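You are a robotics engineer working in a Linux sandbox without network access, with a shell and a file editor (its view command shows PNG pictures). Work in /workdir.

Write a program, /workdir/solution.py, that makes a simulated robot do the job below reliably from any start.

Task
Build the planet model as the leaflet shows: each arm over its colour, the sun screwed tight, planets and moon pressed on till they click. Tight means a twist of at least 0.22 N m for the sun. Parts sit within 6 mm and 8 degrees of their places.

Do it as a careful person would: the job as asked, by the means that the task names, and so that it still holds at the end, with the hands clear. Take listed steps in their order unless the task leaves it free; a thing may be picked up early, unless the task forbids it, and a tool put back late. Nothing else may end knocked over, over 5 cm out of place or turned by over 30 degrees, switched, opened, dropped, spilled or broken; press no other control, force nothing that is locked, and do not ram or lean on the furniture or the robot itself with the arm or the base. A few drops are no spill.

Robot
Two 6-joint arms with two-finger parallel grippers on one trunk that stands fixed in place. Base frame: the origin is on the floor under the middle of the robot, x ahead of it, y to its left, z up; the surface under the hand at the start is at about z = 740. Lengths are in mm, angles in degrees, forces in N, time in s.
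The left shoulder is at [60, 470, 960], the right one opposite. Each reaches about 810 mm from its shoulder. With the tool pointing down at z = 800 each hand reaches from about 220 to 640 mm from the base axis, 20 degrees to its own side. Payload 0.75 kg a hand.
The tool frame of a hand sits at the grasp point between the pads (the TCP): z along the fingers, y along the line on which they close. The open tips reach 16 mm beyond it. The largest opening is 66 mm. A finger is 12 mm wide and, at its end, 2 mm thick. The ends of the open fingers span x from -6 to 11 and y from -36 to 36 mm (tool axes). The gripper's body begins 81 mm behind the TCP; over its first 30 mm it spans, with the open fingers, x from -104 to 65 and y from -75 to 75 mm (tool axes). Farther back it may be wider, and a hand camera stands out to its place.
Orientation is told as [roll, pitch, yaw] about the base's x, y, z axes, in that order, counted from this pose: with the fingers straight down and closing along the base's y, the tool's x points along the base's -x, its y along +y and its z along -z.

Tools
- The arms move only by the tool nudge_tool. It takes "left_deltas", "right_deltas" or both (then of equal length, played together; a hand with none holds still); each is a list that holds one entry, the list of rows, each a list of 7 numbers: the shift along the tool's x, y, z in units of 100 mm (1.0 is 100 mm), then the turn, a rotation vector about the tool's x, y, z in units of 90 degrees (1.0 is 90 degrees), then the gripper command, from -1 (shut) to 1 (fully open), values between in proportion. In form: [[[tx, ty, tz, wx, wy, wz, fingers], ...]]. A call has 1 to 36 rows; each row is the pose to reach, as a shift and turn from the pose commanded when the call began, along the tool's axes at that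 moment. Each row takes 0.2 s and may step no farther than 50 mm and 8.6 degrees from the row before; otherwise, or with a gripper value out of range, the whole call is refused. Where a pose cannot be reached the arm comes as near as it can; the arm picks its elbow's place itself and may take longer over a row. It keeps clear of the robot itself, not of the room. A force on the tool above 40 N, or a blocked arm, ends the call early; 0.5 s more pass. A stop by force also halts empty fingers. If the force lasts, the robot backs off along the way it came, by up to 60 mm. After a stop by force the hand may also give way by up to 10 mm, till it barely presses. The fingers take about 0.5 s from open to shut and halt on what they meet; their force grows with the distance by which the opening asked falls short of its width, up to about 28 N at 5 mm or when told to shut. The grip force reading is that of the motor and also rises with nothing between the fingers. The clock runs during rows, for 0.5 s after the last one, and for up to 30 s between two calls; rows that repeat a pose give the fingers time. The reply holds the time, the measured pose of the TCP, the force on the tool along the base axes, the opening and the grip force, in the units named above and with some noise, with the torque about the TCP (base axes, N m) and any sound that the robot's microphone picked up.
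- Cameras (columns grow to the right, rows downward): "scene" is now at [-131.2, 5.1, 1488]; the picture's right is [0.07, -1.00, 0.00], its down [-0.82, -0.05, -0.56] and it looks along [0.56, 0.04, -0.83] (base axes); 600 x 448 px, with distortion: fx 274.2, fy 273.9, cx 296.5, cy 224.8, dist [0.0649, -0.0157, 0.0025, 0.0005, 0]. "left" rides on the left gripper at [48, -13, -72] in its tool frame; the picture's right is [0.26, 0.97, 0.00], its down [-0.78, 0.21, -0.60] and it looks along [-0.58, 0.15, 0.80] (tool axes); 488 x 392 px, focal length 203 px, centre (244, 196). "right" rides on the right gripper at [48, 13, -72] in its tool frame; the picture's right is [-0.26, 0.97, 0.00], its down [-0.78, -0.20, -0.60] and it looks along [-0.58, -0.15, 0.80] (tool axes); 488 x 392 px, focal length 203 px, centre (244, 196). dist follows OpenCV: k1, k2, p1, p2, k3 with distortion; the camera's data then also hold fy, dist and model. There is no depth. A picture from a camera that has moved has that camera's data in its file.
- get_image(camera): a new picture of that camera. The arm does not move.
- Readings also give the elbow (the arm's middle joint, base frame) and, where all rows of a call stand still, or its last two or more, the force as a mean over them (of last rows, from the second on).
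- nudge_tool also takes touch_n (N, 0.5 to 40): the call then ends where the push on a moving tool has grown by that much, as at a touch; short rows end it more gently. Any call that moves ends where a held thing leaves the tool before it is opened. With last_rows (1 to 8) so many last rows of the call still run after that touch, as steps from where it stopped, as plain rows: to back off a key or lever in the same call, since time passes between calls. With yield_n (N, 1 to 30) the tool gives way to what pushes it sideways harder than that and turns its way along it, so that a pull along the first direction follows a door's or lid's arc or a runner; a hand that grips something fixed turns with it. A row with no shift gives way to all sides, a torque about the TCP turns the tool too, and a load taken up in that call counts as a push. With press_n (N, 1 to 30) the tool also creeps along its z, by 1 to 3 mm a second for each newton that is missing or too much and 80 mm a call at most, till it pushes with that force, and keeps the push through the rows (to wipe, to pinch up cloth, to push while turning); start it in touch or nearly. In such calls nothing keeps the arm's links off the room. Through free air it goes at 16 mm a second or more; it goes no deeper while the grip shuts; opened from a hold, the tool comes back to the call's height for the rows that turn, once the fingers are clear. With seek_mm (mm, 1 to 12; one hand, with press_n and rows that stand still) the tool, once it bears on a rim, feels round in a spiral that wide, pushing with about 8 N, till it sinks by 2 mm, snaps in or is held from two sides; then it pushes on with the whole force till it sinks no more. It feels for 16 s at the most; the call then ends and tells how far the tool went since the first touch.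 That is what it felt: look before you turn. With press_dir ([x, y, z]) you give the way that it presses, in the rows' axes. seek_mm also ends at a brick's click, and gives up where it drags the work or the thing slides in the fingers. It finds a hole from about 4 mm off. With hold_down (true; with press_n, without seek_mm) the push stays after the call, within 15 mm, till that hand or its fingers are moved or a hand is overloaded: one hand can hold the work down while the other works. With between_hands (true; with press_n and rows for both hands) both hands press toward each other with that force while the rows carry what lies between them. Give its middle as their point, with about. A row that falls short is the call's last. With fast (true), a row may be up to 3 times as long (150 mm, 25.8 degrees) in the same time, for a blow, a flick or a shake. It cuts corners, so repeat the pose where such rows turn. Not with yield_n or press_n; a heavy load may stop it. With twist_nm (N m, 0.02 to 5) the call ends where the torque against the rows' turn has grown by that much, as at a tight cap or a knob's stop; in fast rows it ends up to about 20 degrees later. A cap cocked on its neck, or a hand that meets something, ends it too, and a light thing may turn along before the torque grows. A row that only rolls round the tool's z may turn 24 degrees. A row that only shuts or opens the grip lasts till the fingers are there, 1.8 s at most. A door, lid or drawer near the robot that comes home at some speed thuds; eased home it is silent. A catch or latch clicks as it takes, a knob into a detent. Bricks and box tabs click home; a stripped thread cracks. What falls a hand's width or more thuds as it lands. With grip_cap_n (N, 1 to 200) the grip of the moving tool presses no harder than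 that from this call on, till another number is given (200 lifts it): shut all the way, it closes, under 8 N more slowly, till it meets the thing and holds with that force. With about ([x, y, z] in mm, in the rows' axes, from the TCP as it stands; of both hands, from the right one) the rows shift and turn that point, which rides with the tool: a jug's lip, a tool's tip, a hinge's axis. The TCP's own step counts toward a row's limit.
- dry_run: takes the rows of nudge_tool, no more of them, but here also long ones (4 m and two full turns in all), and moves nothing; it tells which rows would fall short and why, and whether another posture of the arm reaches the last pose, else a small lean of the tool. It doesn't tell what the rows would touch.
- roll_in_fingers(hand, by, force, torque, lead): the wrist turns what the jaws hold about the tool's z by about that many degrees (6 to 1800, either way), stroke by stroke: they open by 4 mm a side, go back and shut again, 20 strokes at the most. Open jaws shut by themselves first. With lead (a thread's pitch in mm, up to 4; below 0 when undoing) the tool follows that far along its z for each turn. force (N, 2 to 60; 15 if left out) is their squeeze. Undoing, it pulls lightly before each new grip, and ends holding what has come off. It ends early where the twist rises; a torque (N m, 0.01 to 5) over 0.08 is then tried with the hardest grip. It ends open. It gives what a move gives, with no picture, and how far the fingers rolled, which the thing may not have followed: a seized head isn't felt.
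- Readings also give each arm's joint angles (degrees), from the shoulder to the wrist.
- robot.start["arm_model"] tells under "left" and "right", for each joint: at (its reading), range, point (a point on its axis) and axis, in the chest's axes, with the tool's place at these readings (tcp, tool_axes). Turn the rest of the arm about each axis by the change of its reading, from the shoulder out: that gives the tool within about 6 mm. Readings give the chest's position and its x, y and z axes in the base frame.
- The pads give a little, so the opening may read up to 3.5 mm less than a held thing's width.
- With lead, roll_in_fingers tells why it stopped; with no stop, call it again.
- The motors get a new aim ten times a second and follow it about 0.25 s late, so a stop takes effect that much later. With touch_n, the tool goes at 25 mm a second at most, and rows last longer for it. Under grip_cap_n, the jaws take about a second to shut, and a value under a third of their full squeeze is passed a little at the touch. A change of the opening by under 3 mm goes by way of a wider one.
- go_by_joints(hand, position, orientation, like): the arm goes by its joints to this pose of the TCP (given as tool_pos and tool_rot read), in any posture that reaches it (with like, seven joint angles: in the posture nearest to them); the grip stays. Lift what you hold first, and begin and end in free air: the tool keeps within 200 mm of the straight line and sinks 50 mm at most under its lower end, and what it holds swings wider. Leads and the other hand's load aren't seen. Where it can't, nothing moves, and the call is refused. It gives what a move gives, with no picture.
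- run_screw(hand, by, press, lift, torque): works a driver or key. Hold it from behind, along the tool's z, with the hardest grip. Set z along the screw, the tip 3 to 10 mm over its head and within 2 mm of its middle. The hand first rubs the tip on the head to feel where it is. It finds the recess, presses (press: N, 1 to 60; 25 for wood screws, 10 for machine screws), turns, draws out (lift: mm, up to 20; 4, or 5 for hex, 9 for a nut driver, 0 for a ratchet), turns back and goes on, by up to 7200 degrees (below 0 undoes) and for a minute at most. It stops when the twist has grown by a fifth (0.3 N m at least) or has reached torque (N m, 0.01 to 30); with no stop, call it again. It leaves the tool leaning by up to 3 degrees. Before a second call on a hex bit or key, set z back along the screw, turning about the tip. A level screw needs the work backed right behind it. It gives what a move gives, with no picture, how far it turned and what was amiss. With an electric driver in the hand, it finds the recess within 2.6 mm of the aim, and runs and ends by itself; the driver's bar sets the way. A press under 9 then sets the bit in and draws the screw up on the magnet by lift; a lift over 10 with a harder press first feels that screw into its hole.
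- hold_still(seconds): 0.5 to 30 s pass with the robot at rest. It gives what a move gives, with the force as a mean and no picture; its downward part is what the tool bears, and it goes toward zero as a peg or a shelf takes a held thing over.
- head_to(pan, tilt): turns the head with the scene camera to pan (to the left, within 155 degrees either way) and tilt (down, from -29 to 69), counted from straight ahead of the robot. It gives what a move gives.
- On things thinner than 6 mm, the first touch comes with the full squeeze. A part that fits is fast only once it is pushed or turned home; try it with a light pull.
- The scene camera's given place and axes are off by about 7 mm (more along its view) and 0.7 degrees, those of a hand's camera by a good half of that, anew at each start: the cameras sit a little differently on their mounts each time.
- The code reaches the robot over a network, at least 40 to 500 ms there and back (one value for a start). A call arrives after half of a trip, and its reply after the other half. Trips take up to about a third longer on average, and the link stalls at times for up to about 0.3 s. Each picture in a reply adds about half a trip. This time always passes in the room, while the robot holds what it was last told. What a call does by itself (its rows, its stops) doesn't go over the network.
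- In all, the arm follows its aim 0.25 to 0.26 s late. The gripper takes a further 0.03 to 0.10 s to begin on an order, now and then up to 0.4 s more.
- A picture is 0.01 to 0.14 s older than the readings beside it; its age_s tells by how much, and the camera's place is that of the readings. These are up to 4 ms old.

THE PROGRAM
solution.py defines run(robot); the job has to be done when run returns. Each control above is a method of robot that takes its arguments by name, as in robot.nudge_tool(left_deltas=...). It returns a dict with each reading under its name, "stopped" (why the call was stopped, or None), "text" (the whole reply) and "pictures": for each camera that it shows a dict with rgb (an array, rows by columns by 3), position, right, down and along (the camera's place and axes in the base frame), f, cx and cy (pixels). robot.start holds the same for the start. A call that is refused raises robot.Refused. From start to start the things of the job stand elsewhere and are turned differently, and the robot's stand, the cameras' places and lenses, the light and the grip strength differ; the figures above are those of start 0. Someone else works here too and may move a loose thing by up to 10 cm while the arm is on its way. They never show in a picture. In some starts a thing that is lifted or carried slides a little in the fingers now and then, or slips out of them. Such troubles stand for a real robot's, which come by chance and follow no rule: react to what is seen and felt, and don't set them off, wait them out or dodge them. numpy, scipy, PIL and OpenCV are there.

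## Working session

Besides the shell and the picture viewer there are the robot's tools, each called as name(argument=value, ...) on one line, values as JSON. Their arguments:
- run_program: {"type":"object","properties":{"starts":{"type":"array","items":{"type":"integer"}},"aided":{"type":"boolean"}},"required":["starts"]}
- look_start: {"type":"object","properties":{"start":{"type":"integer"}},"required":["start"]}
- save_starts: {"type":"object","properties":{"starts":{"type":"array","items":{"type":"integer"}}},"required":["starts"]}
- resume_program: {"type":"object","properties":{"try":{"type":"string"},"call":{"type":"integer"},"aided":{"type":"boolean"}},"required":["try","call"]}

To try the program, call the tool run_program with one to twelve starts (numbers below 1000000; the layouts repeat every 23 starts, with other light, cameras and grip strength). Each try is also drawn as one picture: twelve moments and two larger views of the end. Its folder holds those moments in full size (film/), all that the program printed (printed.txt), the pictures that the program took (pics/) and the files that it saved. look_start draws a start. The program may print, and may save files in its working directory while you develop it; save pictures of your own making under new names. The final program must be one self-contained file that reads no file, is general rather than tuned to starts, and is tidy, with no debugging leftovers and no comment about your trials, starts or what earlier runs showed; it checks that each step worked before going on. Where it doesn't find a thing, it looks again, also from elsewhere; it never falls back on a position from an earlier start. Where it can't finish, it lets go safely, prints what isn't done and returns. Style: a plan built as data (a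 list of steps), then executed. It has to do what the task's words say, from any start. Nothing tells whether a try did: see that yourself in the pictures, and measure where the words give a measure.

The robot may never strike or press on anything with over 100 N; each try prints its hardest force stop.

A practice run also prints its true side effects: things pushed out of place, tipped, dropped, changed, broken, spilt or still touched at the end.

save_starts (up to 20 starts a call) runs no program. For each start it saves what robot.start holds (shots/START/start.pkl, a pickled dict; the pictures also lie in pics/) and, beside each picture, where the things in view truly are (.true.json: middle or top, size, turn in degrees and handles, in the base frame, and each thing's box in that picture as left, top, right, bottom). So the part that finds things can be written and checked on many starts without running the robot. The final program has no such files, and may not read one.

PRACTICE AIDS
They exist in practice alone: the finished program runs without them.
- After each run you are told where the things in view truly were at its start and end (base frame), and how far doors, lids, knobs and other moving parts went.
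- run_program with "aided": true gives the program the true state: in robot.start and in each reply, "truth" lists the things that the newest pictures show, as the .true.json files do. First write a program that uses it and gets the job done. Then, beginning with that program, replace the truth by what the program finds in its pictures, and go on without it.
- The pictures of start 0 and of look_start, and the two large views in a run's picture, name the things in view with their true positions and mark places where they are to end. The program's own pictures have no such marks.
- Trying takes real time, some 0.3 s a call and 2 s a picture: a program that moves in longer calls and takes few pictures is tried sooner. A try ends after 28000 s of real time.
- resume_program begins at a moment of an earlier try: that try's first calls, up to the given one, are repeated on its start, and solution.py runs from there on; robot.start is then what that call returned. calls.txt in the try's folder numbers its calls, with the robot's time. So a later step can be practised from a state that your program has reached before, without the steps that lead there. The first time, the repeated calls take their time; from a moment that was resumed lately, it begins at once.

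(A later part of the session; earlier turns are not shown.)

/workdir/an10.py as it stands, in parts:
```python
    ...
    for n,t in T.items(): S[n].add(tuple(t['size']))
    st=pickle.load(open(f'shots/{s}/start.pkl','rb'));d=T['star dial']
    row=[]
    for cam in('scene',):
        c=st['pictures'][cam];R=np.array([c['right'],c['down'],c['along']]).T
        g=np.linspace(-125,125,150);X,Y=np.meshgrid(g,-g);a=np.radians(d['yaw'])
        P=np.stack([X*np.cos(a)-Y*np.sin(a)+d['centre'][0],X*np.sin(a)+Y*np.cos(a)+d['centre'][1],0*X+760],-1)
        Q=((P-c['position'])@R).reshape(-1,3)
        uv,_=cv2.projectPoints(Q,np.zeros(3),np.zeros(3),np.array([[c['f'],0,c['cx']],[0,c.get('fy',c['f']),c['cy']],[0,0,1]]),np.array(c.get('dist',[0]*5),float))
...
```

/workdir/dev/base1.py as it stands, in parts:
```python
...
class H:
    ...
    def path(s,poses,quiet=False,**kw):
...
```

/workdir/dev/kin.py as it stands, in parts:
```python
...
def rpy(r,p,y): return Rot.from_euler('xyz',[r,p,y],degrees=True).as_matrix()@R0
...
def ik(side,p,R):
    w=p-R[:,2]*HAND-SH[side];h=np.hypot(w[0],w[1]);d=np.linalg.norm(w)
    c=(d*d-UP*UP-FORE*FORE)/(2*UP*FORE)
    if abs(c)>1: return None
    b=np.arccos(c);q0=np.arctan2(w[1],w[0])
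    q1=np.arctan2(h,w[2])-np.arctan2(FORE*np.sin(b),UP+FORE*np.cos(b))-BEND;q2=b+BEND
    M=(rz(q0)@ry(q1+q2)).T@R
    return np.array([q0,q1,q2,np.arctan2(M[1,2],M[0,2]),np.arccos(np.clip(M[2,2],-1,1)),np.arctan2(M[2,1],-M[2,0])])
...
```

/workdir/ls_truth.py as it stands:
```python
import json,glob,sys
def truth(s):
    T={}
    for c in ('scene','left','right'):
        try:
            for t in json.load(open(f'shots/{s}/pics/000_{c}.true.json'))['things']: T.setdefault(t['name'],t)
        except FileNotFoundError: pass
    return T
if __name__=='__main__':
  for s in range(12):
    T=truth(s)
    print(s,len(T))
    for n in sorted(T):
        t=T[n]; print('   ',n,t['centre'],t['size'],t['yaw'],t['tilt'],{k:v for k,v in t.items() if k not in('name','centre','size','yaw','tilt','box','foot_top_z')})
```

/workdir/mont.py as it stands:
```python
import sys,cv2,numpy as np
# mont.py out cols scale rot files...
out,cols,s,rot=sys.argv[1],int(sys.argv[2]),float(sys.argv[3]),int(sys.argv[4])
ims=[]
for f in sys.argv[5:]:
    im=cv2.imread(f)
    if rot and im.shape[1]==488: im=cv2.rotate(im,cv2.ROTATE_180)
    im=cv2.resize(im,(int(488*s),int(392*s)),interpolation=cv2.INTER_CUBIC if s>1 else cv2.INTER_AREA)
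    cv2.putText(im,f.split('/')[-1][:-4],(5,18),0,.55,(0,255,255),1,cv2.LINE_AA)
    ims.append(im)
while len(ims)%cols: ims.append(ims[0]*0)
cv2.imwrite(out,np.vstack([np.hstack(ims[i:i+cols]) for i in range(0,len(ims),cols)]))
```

View /workdir/v/b.png

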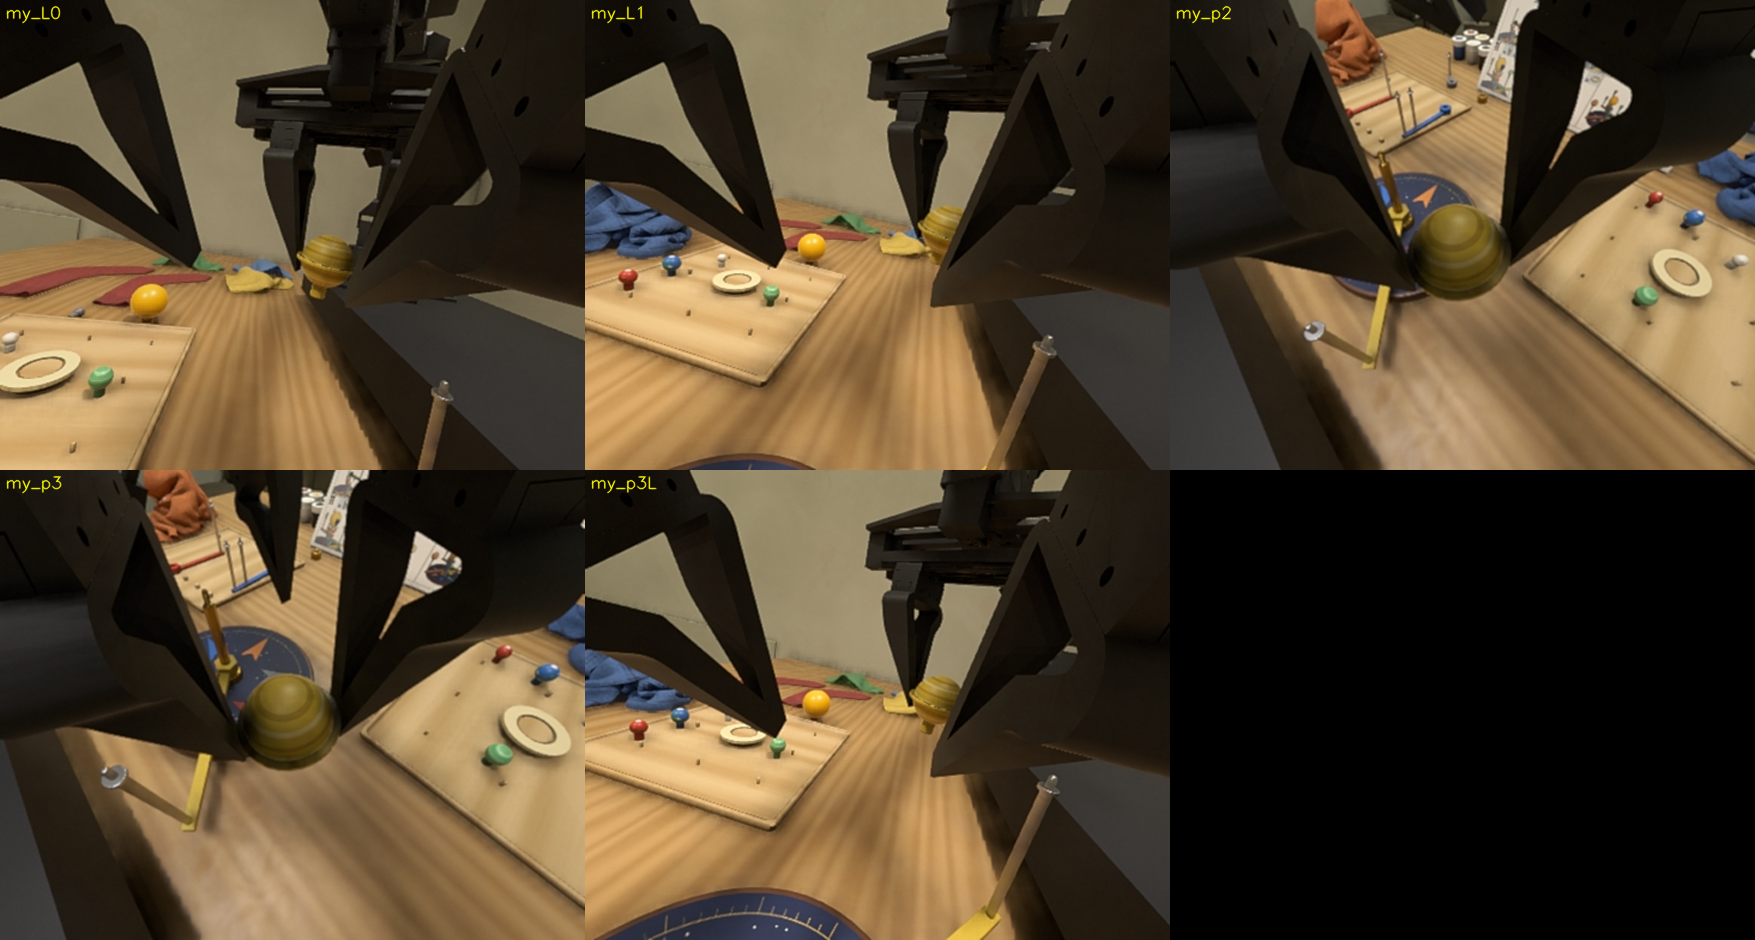

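View /workdir/runs/011_start3/film.png

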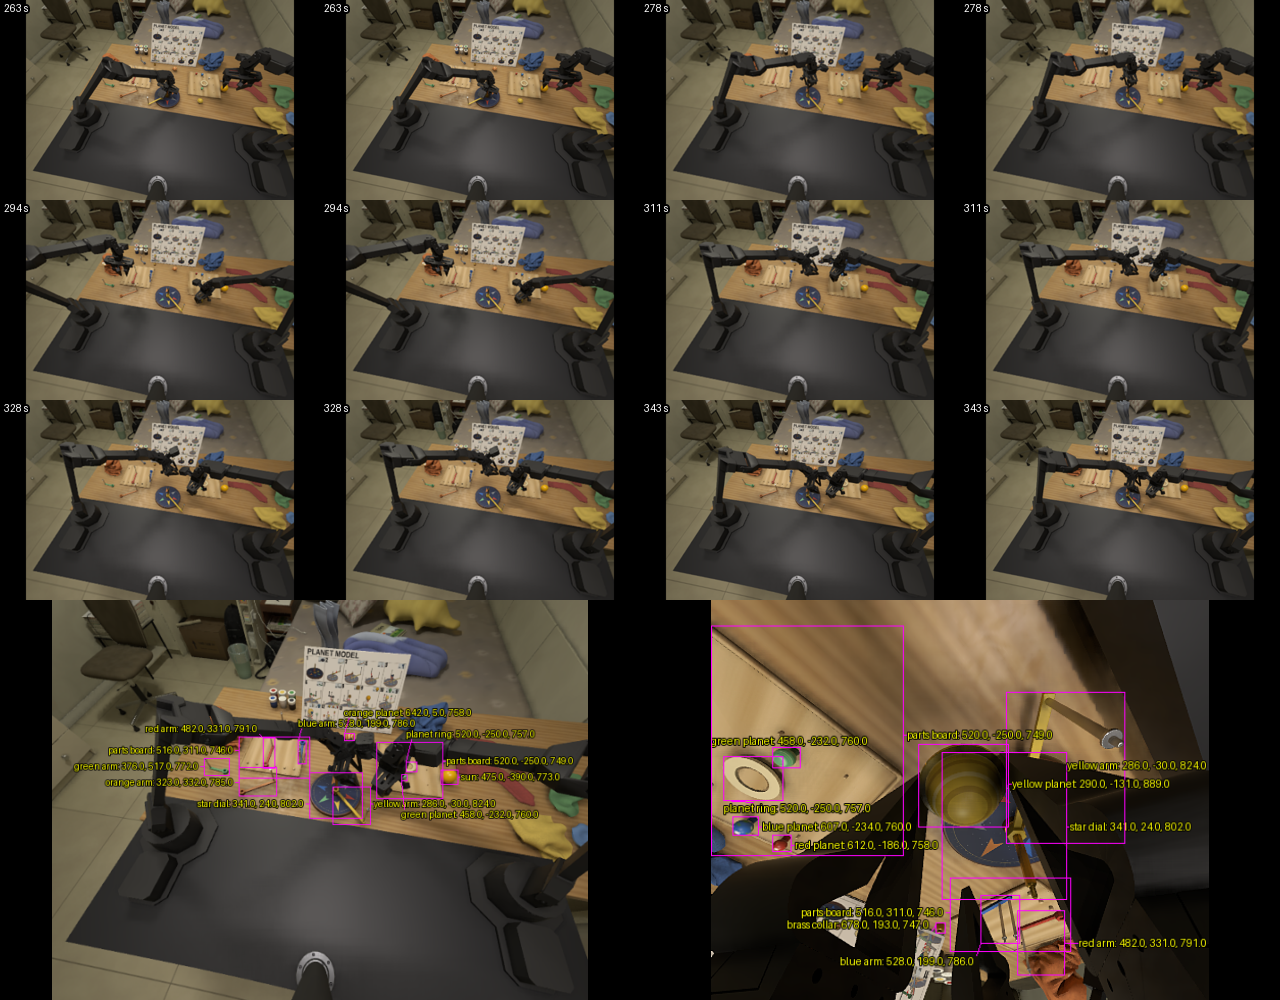

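```bash
cd /workdir; cat > an11.py <<'E'
from ls_truth import truth
import pickle,numpy as np,cv2,json
ims=[]
def rect(c,z=742,s=2.2):
    R=np.array([c['right'],c['down'],c['along']]).T
    Y,X=np.meshgrid(np.arange(680,-680,-s),np.arange(900,150,-s))
    Q=((np.stack([X,Y,0*X+z],-1)-c['position'])@R).reshape(-1,3)
    uv,_=cv2.projectPoints(Q,np.zeros(3),np.zeros(3),np.array([[c['f'],0,c['cx']],[0,c.get('fy',c['f']),c['cy']],[0,0,1]]),np.array(c.get('dist',[0]*5),float))
    uv=uv.reshape(*X.shape,2).astype('f4');return cv2.remap(c['rgb'],uv[...,0],uv[...,1],cv2.INTER_CUBIC)[...,::-1].copy()
for s in range(23):
    T=truth(s);st=pickle.load(open(f'shots/{s}/start.pkl','rb'))
    B=set()
    for c in('scene','left','right'):
        for t in json.load(open(f'shots/{s}/pics/000_{c}.true.json'))['things']:
            if t['name']=='parts board':B.add((*t['centre'],t['yaw']))
    print(s,T['star dial']['centre'][:2],T['star dial']['yaw'],B,'sun',T.get('sun',{}).get('centre'),T.get('sun',{}).get('tilt'),st['left_tool_pos'],st['right_tool_pos'],st['head pan, tilt'])
    im=rect(st['pictures']['scene']);cv2.putText(im,str(s),(2,24),0,.9,(0,255,255),2);cv2.circle(im,(int((680+10)/2.2),int((900-325)/2.2)),45,(255,0,255),1);ims.append(im)
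ims.append(ims[0]*0)
cv2.imwrite('v/a.png',np.vstack([np.hstack(ims[i:i+3]) for i in range(0,12,3)]))
cv2.imwrite('v/b.png',np.vstack([np.hstack(ims[i:i+3]) for i in range(12,24,3)]))
E
python an11.py
```

```text
0 [527.0, 41.0] -85.0 set() sun None None [319.8, 153.0, 1016.3] [374.8, -185.6, 987.0] [3.8, 55.7]
1 [575.0, -20.0] -90.0 set() sun None None [342.0, 92.5, 993.5] [359.6, -212.2, 1011.0] [-0.6, 56.2]
2 [567.0, 46.0] -88.0 set() sun None None [314.9, 162.5, 1081.2] [261.6, -125.6, 1077.3] [-4.1, 42.8]
3 [450.0, 23.0] 69.0 set() sun None None [331.0, 125.4, 991.5] [331.1, -126.4, 1011.7] [10.3, 59.4]
4 [508.0, 33.0] -89.0 set() sun None None [324.6, 143.1, 1058.6] [276.9, -85.1, 1055.4] [6.3, 42.8]
5 [526.0, 17.0] -87.0 set() sun None None [279.7, 77.0, 1078.4] [379.4, -175.6, 1003.3] [0.2, 53.6]
6 [525.0, 30.0] -90.0 set() sun None None [262.8, 123.4, 1073.9] [332.1, -121.7, 1026.1] [-7.1, 48.2]
7 [525.0, -70.0] -90.0 set() sun None None [341.1, 94.9, 1019.5] [377.7, -179.7, 998.4] [2.3, 50.9]
8 [547.0, -69.0] -78.0 set() sun None None [344.4, 81.9, 1022.9] [355.5, -219.7, 1054.2] [1.2, 41.2]
9 [535.0, 12.0] -77.0 set() sun [311.0, -266.0, 773.0] 0 [328.3, 133.4, 1010.6] [339.0, -102.4, 977.9] [0.5, 51.9]
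10 [536.0, -50.0] -83.0 set() sun None None [281.3, 70.2, 1085.1] [354.6, -222.0, 1003.6] [-11.7, 50.8]
11 [543.0, 40.0] -84.0 set() sun None None [336.8, 109.1, 1050.5] [379.8, -174.2, 985.3] [8.9, 54.6]
12 [518.0, 23.0] -173.0 set() sun None None [284.5, 56.3, 1071.8] [307.9, -174.6, 1057.0] [-3.4, 50.5]
13 [529.0, -6.0] -90.0 set() sun None None [334.3, 116.2, 1011.3] [355.7, -220.8, 1064.5] [5.9, 57.3]
14 [568.0, 3.0] -177.0 set() sun None None [333.0, 121.8, 1051.8] [318.9, -153.3, 1038.4] [-1.8, 58.5]
15 [526.0, -57.0] 99.0 set() sun [379.0, -435.0, 773.0] 0 [275.3, 92.1, 1060.1] [396.9, -258.3, 991.5] [-0.9, 59.2]
16 [562.0, 82.0] 6.0 {(527.0, -196.0, 749.0, -93.0)} sun [632.0, -130.0, 779.0] 0 [263.4, 121.9, 1074.4] [280.3, -76.4, 1065.3] [3.4, 49.9]
17 [456.0, 30.0] 112.0 set() sun [541.0, -153.0, 779.0] 0 [261.4, 126.7, 1083.0] [265.2, -117.9, 1068.9] [11.1, 58.3]
18 [628.0, 72.0] -83.0 set() sun [479.0, -289.0, 779.0] 0 [328.4, 133.0, 1040.7] [267.6, -111.9, 1082.8] [0.8, 50.3]
19 [522.0, 33.0] -91.0 set() sun [347.0, -162.0, 773.0] 0 [280.0, 76.4, 1064.8] [377.4, -239.8, 1047.4] [-0.3, 47.3]
20 [574.0, 4.0] 11.0 set() sun None None [338.5, 103.7, 992.4] [369.0, -197.0, 1028.3] [-8.1, 47.7]
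21 [421.0, -83.0] -18.0 set() sun None None [286.0, 47.9, 1049.6] [360.3, -212.7, 1004.4] [4.4, 55.0]
22 [549.0, -59.0] -175.0 set() sun None None [336.8, 110.3, 1052.2] [404.7, -252.6, 1011.4] [-8.6, 45.3]
```

View /workdir/v/a.png

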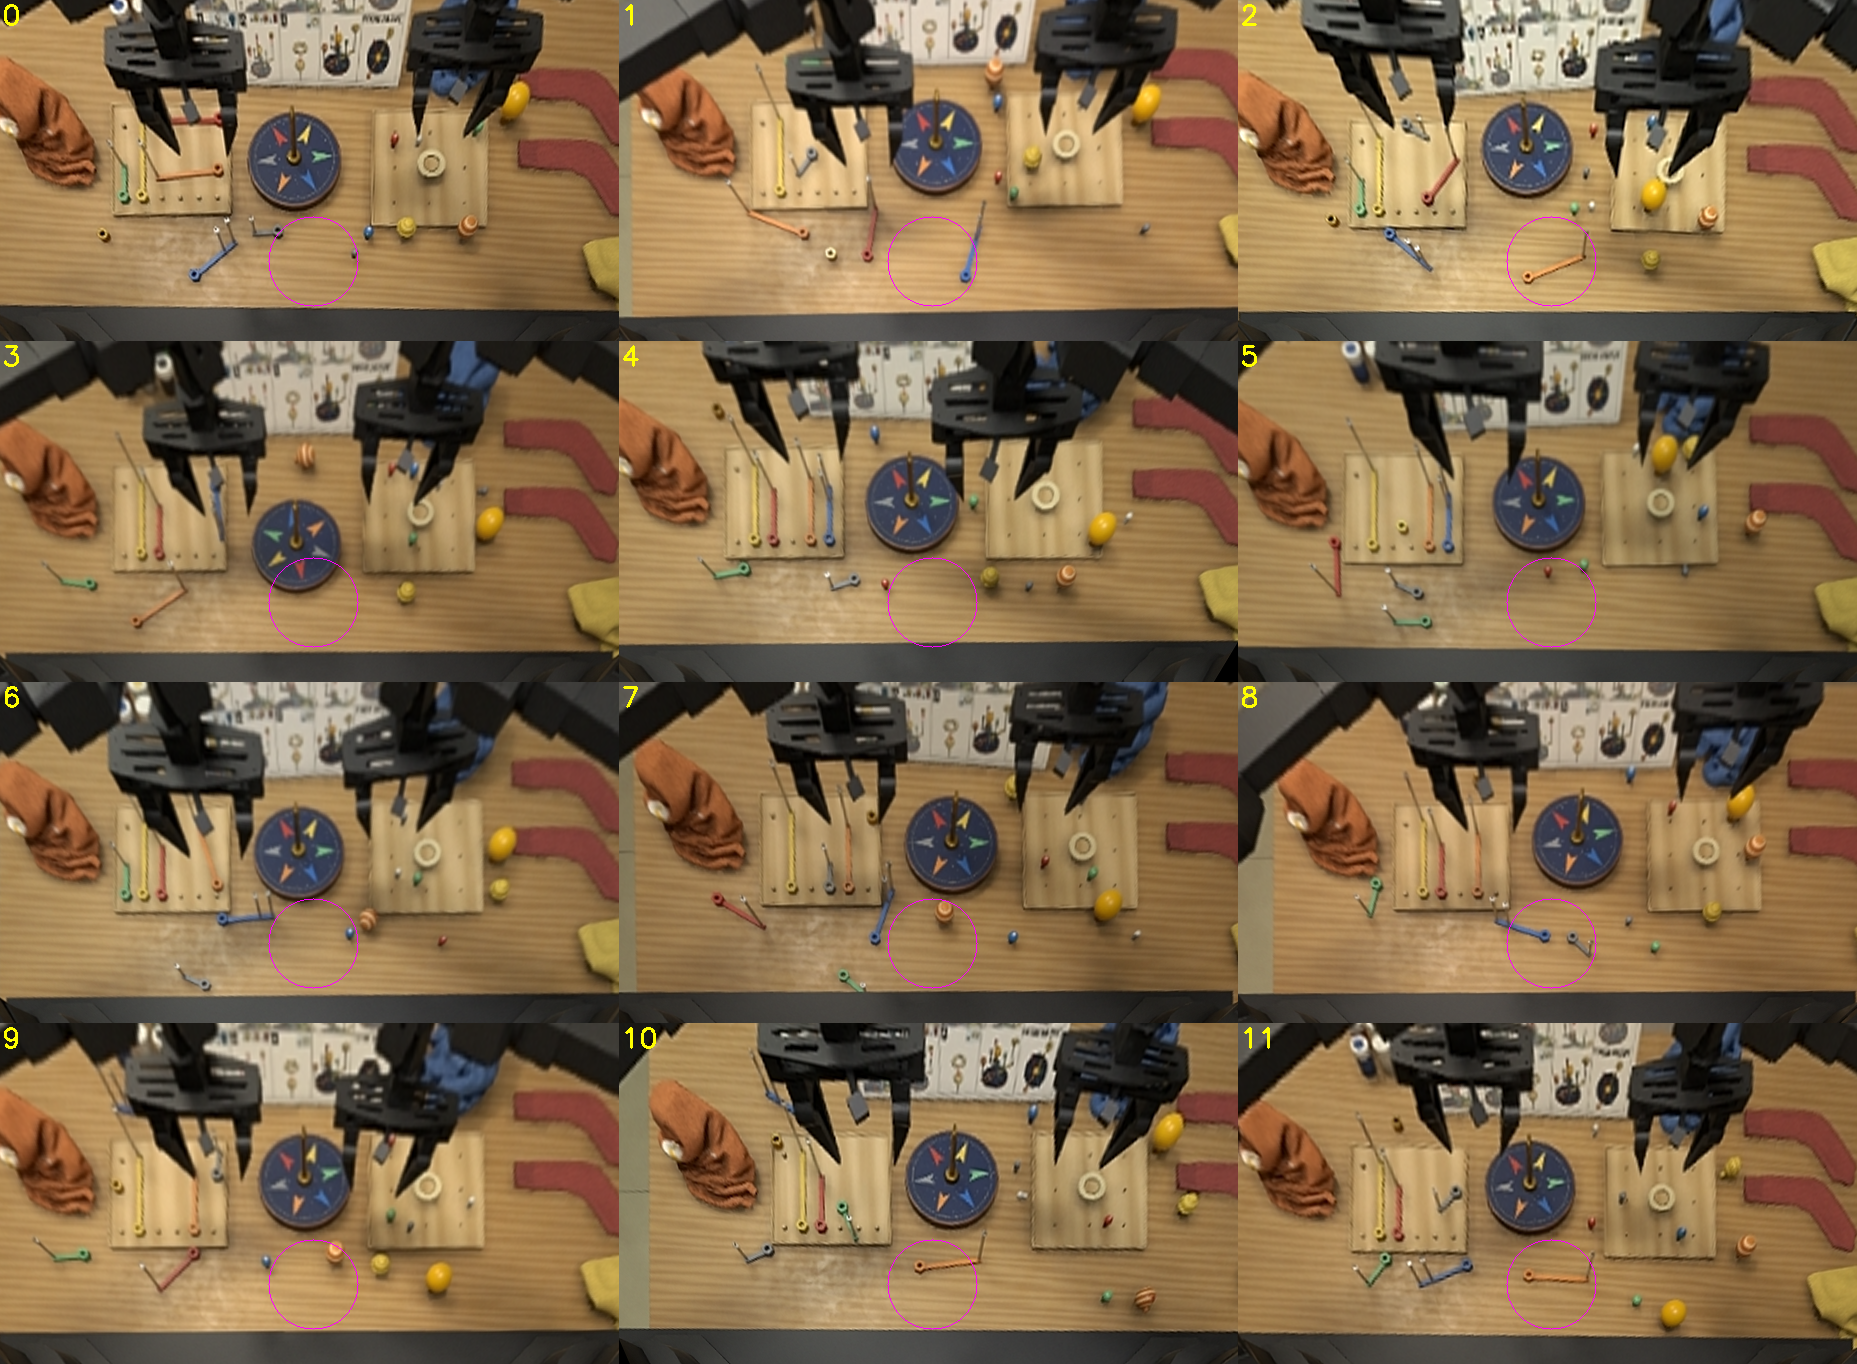

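View /workdir/v/b.png

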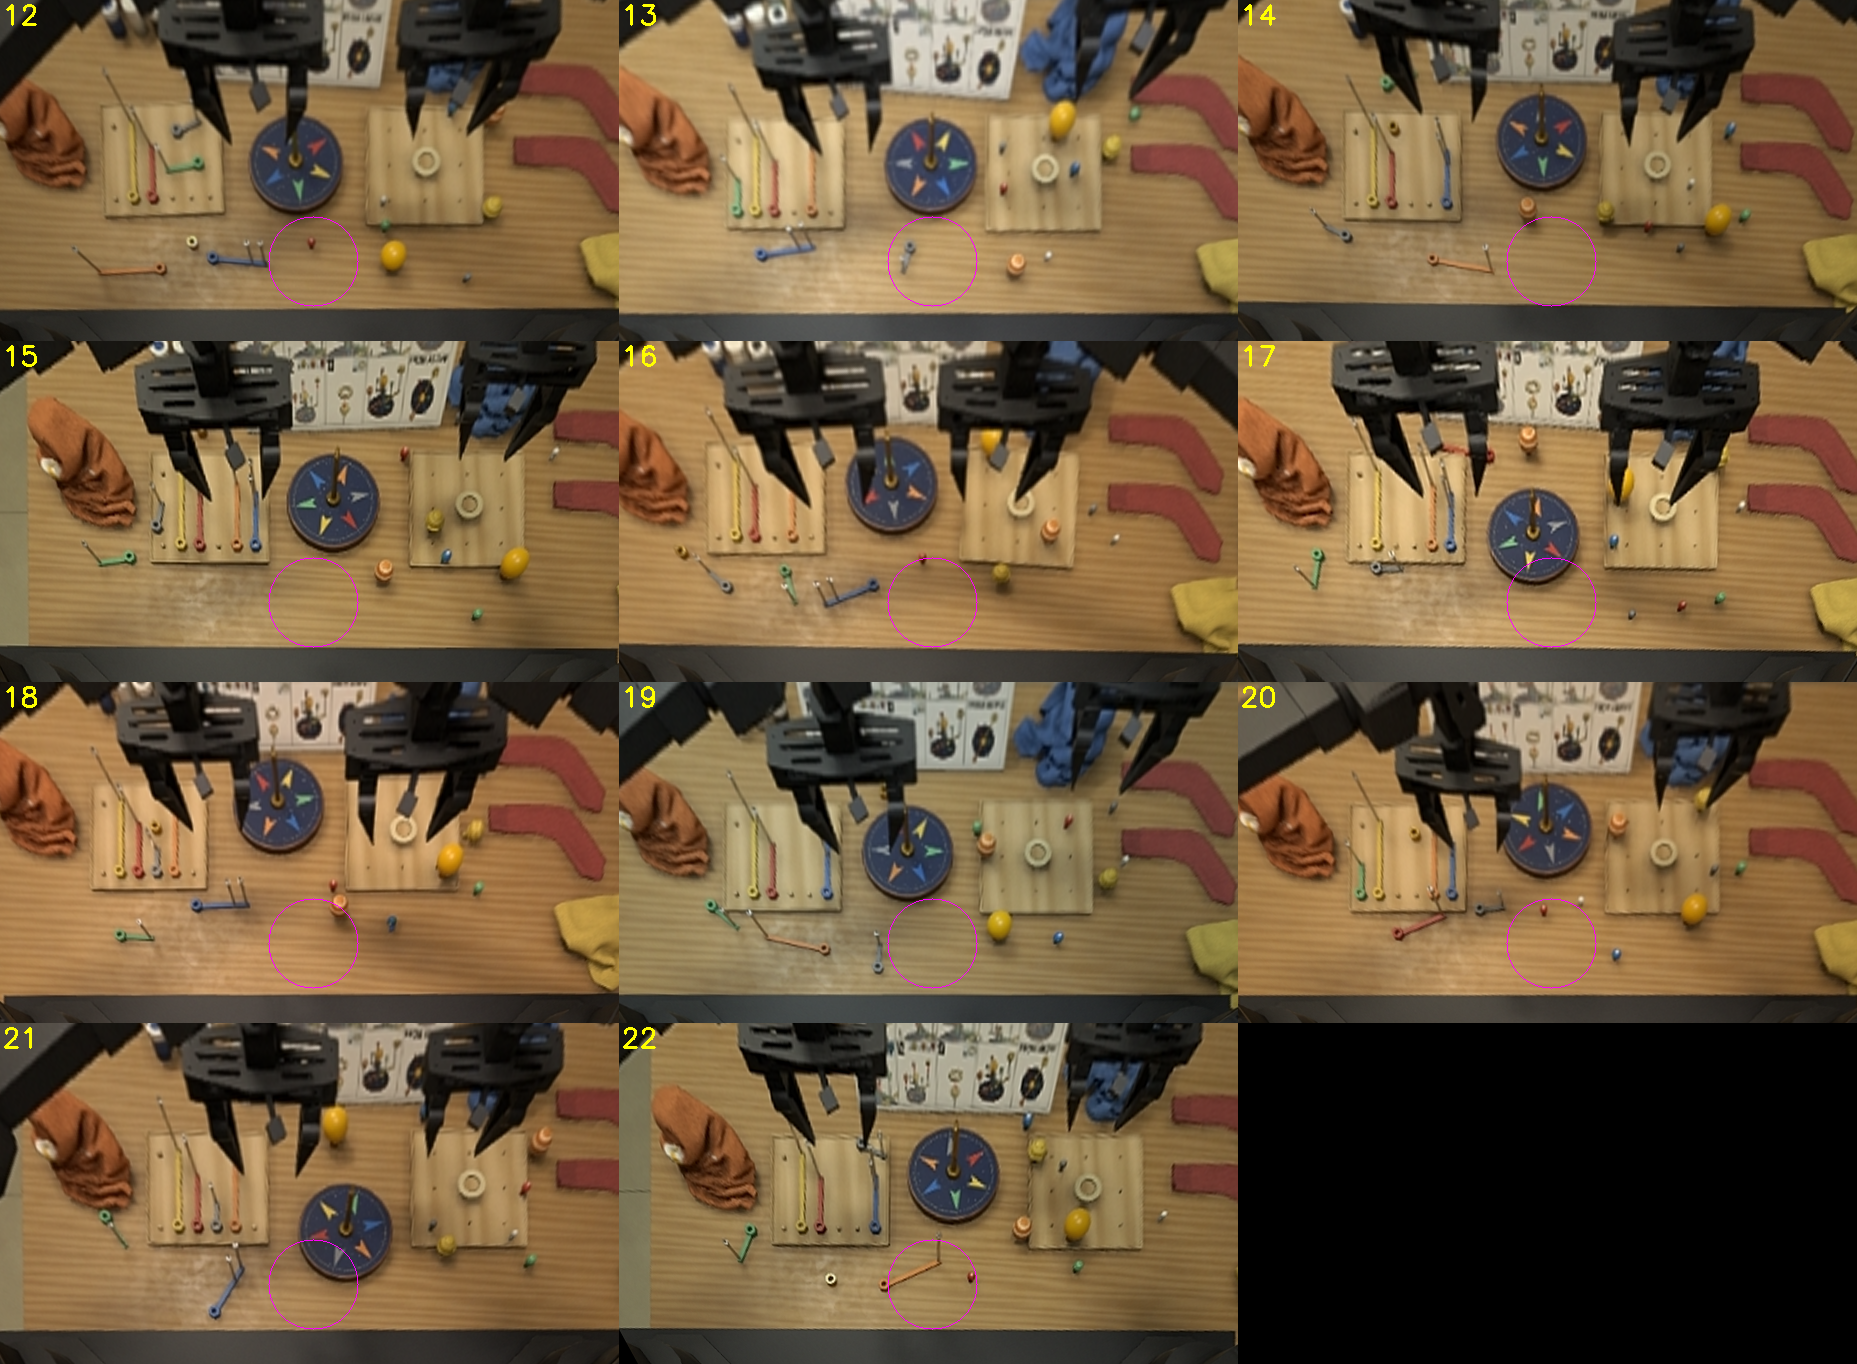

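```bash
cd /workdir; mkdir -p src; python - <<'E'
import pickle,numpy as np
from ls_truth import truth
print({truth(s)['star dial']['foot_top_z'][0] for s in range(23)})
for s in range(23):
    print(s,[(n,t['centre'][:2],t['tilt']) for n,t in truth(s).items() if t['tilt']>3],end='; ')
st=pickle.load(open('shots/5/start.pkl','rb'));print();print(st.keys());print(st['arm_model']['right']);print(st['text'][-600:])
import sys;sys.path.insert(0,'dev')
from kin import *
L=pickle.load(open('runs/005_start3/log.pkl','rb'))
D=[];prev={}
for l in L:
    if l['kind']=='move':
        s=l['side'];c=np.degrees(ik(s,l['p'],l['R']));m=np.degrees(ik(s,np.array(l['r'][s+'_tool_pos']),rpy(*l['r'][s+'_tool_rot'])))
        if s in prev: D.append((c-prev[s],c-m))
        prev[s]=c
D=np.array(D)
for j in range(6):
    for sg in(1,-1):
        k=D[:,0,j]*sg>3;print(j,sg,k.sum(),np.percentile(D[k,1,j],[10,50,90]).round(2))
E
```

```text
{740.0}
0 []; 1 []; 2 []; 3 [('orange planet', [642.0, 5.0], 61), ('grey planet', [575.0, -392.0], 78)]; 4 []; 5 [('grey planet', [392.0, -300.0], 78)]; 6 [('orange planet', [377.0, -122.0], 79)]; 7 []; 8 []; 9 []; 10 [('orange planet', [278.0, -465.0], 82), ('white moon', [509.0, -203.0], 82)]; 11 [('yellow planet', [589.0, -405.0], 57)]; 12 []; 13 [('green planet', [644.0, -448.0], 71)]; 14 []; 15 []; 16 [('blue planet', [663.0, -277.0], 82)]; 17 []; 18 [('yellow planet', [565.0, -352.0], 57), ('blue planet', [371.0, -177.0], 70)]; 19 []; 20 []; 21 []; 22 []; 
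dict_keys(['stopped', 'text', 'clock', 'left_tool_pos', 'left_tool_rot', 'left_ft_force', 'left_torque', 'left_gripper_width', 'left_grasp_force', 'left_joint angles', 'left_elbow', 'right_tool_pos', 'right_tool_rot', 'right_ft_force', 'right_torque', 'right_gripper_width', 'right_grasp_force', 'right_joint angles', 'right_elbow', 'chest position', 'chest axes', 'head pan, tilt', 'pictures', 'arm_model'])
{'at': [42.67, 15.64, 0.0, 80.07, -0.03, 85.01, 42.54], 'range': [[-175.0, 175.0], [-104.0, 70.0], [0.0, 0.0], [2.0, 178.0], [-175.0, 175.0], [-105.0, 126.0], [-175.0, 175.0]], 'point': [[60.0, -470.0, -48.1], [60.0, -470.0, 0.0], [60.0, -470.0, 0.0], [161.6, -376.3, 272.8], [308.0, -241.4, 253.0], [381.1, -174.0, 243.0], [380.2, -174.9, 138.3]], 'axis': [[0.0, 0.0, 1.0], [-0.6777, 0.7353, 0.0], [0.0, 0.0, 0.0], [-0.6777, 0.7353, 0.0], [0.7316, 0.6744, -0.0994], [-0.6778, 0.7353, -0.0006], [-0.0088, -0.0089, -0.9999]], 'slides': [False, False, False, False, False, False, False], 'tcp': [379.4, -175.8, 43.3], 'tool_axes': [[-1.0, -0.0015, 0.008], [-0.0015, 1.0, -0.0089], [-0.008, -0.0089, -0.9999]]}
 -1.0]
left_torque: [-0.02, 0.0, -0.02]
left_gripper_width: 65.5
left_grasp_force: 0.1
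left_joint angles: [60.8, 19.9, 0.0, 59.2, 0.0, 101.6, 60.6]
left_elbow: [137.8, 333.4, 1220.8]
right_tool_pos: [379.4, -175.6, 1003.3]
right_tool_rot: [-0.5, 0.5, 0.1]
right_ft_force: [-1.2, -0.4, 0.1]
right_torque: [0.0, 0.0, 0.01]
right_gripper_width: 66.0
right_grasp_force: 0.0
right_joint angles: [42.7, 15.6, 0.0, 80.1, 0.0, 85.0, 42.5]
right_elbow: [161.9, -377.2, 1233.3]
chest position: [0.0, 0.0, 960.0]
chest axes: [[1.0, -0.0002, 0.0], [0.0002, 1.0, 0.0], [0.0, 0.0, 1.0]]
head pan, tilt: [0.2, 53.6]
0 1 20 [0.05 0.2  0.37]
0 -1 16 [-0.32 -0.16 -0.04]
1 1 29 [0.47 0.76 0.94]
1 -1 27 [-1.9  -1.69 -1.07]
2 1 27 [0.04 0.49 0.93]
2 -1 29 [-1.06 -0.57 -0.19]
3 1 25 [-0.07  0.27  0.58]
3 -1 23 [-0.68 -0.37 -0.02]
4 1 29 [-0.04  0.32  0.71]
4 -1 30 [-0.79 -0.51 -0.11]
5 1 42 [-0.01  0.29  0.59]
5 -1 9 [-0.7  -0.28  0.09]
```

```bash
cd /workdir; python mont.py v/a.png 4 1 1 runs/007_start3/my_*.png; ls runs/007_start3/
```

```text
calls.txt
film
film.png
log.pkl
my_f_left-0.3.png
my_f_left-1.png
my_f_left0.3.png
my_f_left1.png
my_f_right-0.3.png
my_f_right-1.png
my_f_right0.3.png
my_f_right1.png
my_hand0.png
my_hand1.png
my_hand2.png
my_o35.png
my_o39.png
my_o43.png
my_o47.png
my_o51.png
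my_o55.png
my_o59.png
pics
printed.txt
solution.py
```

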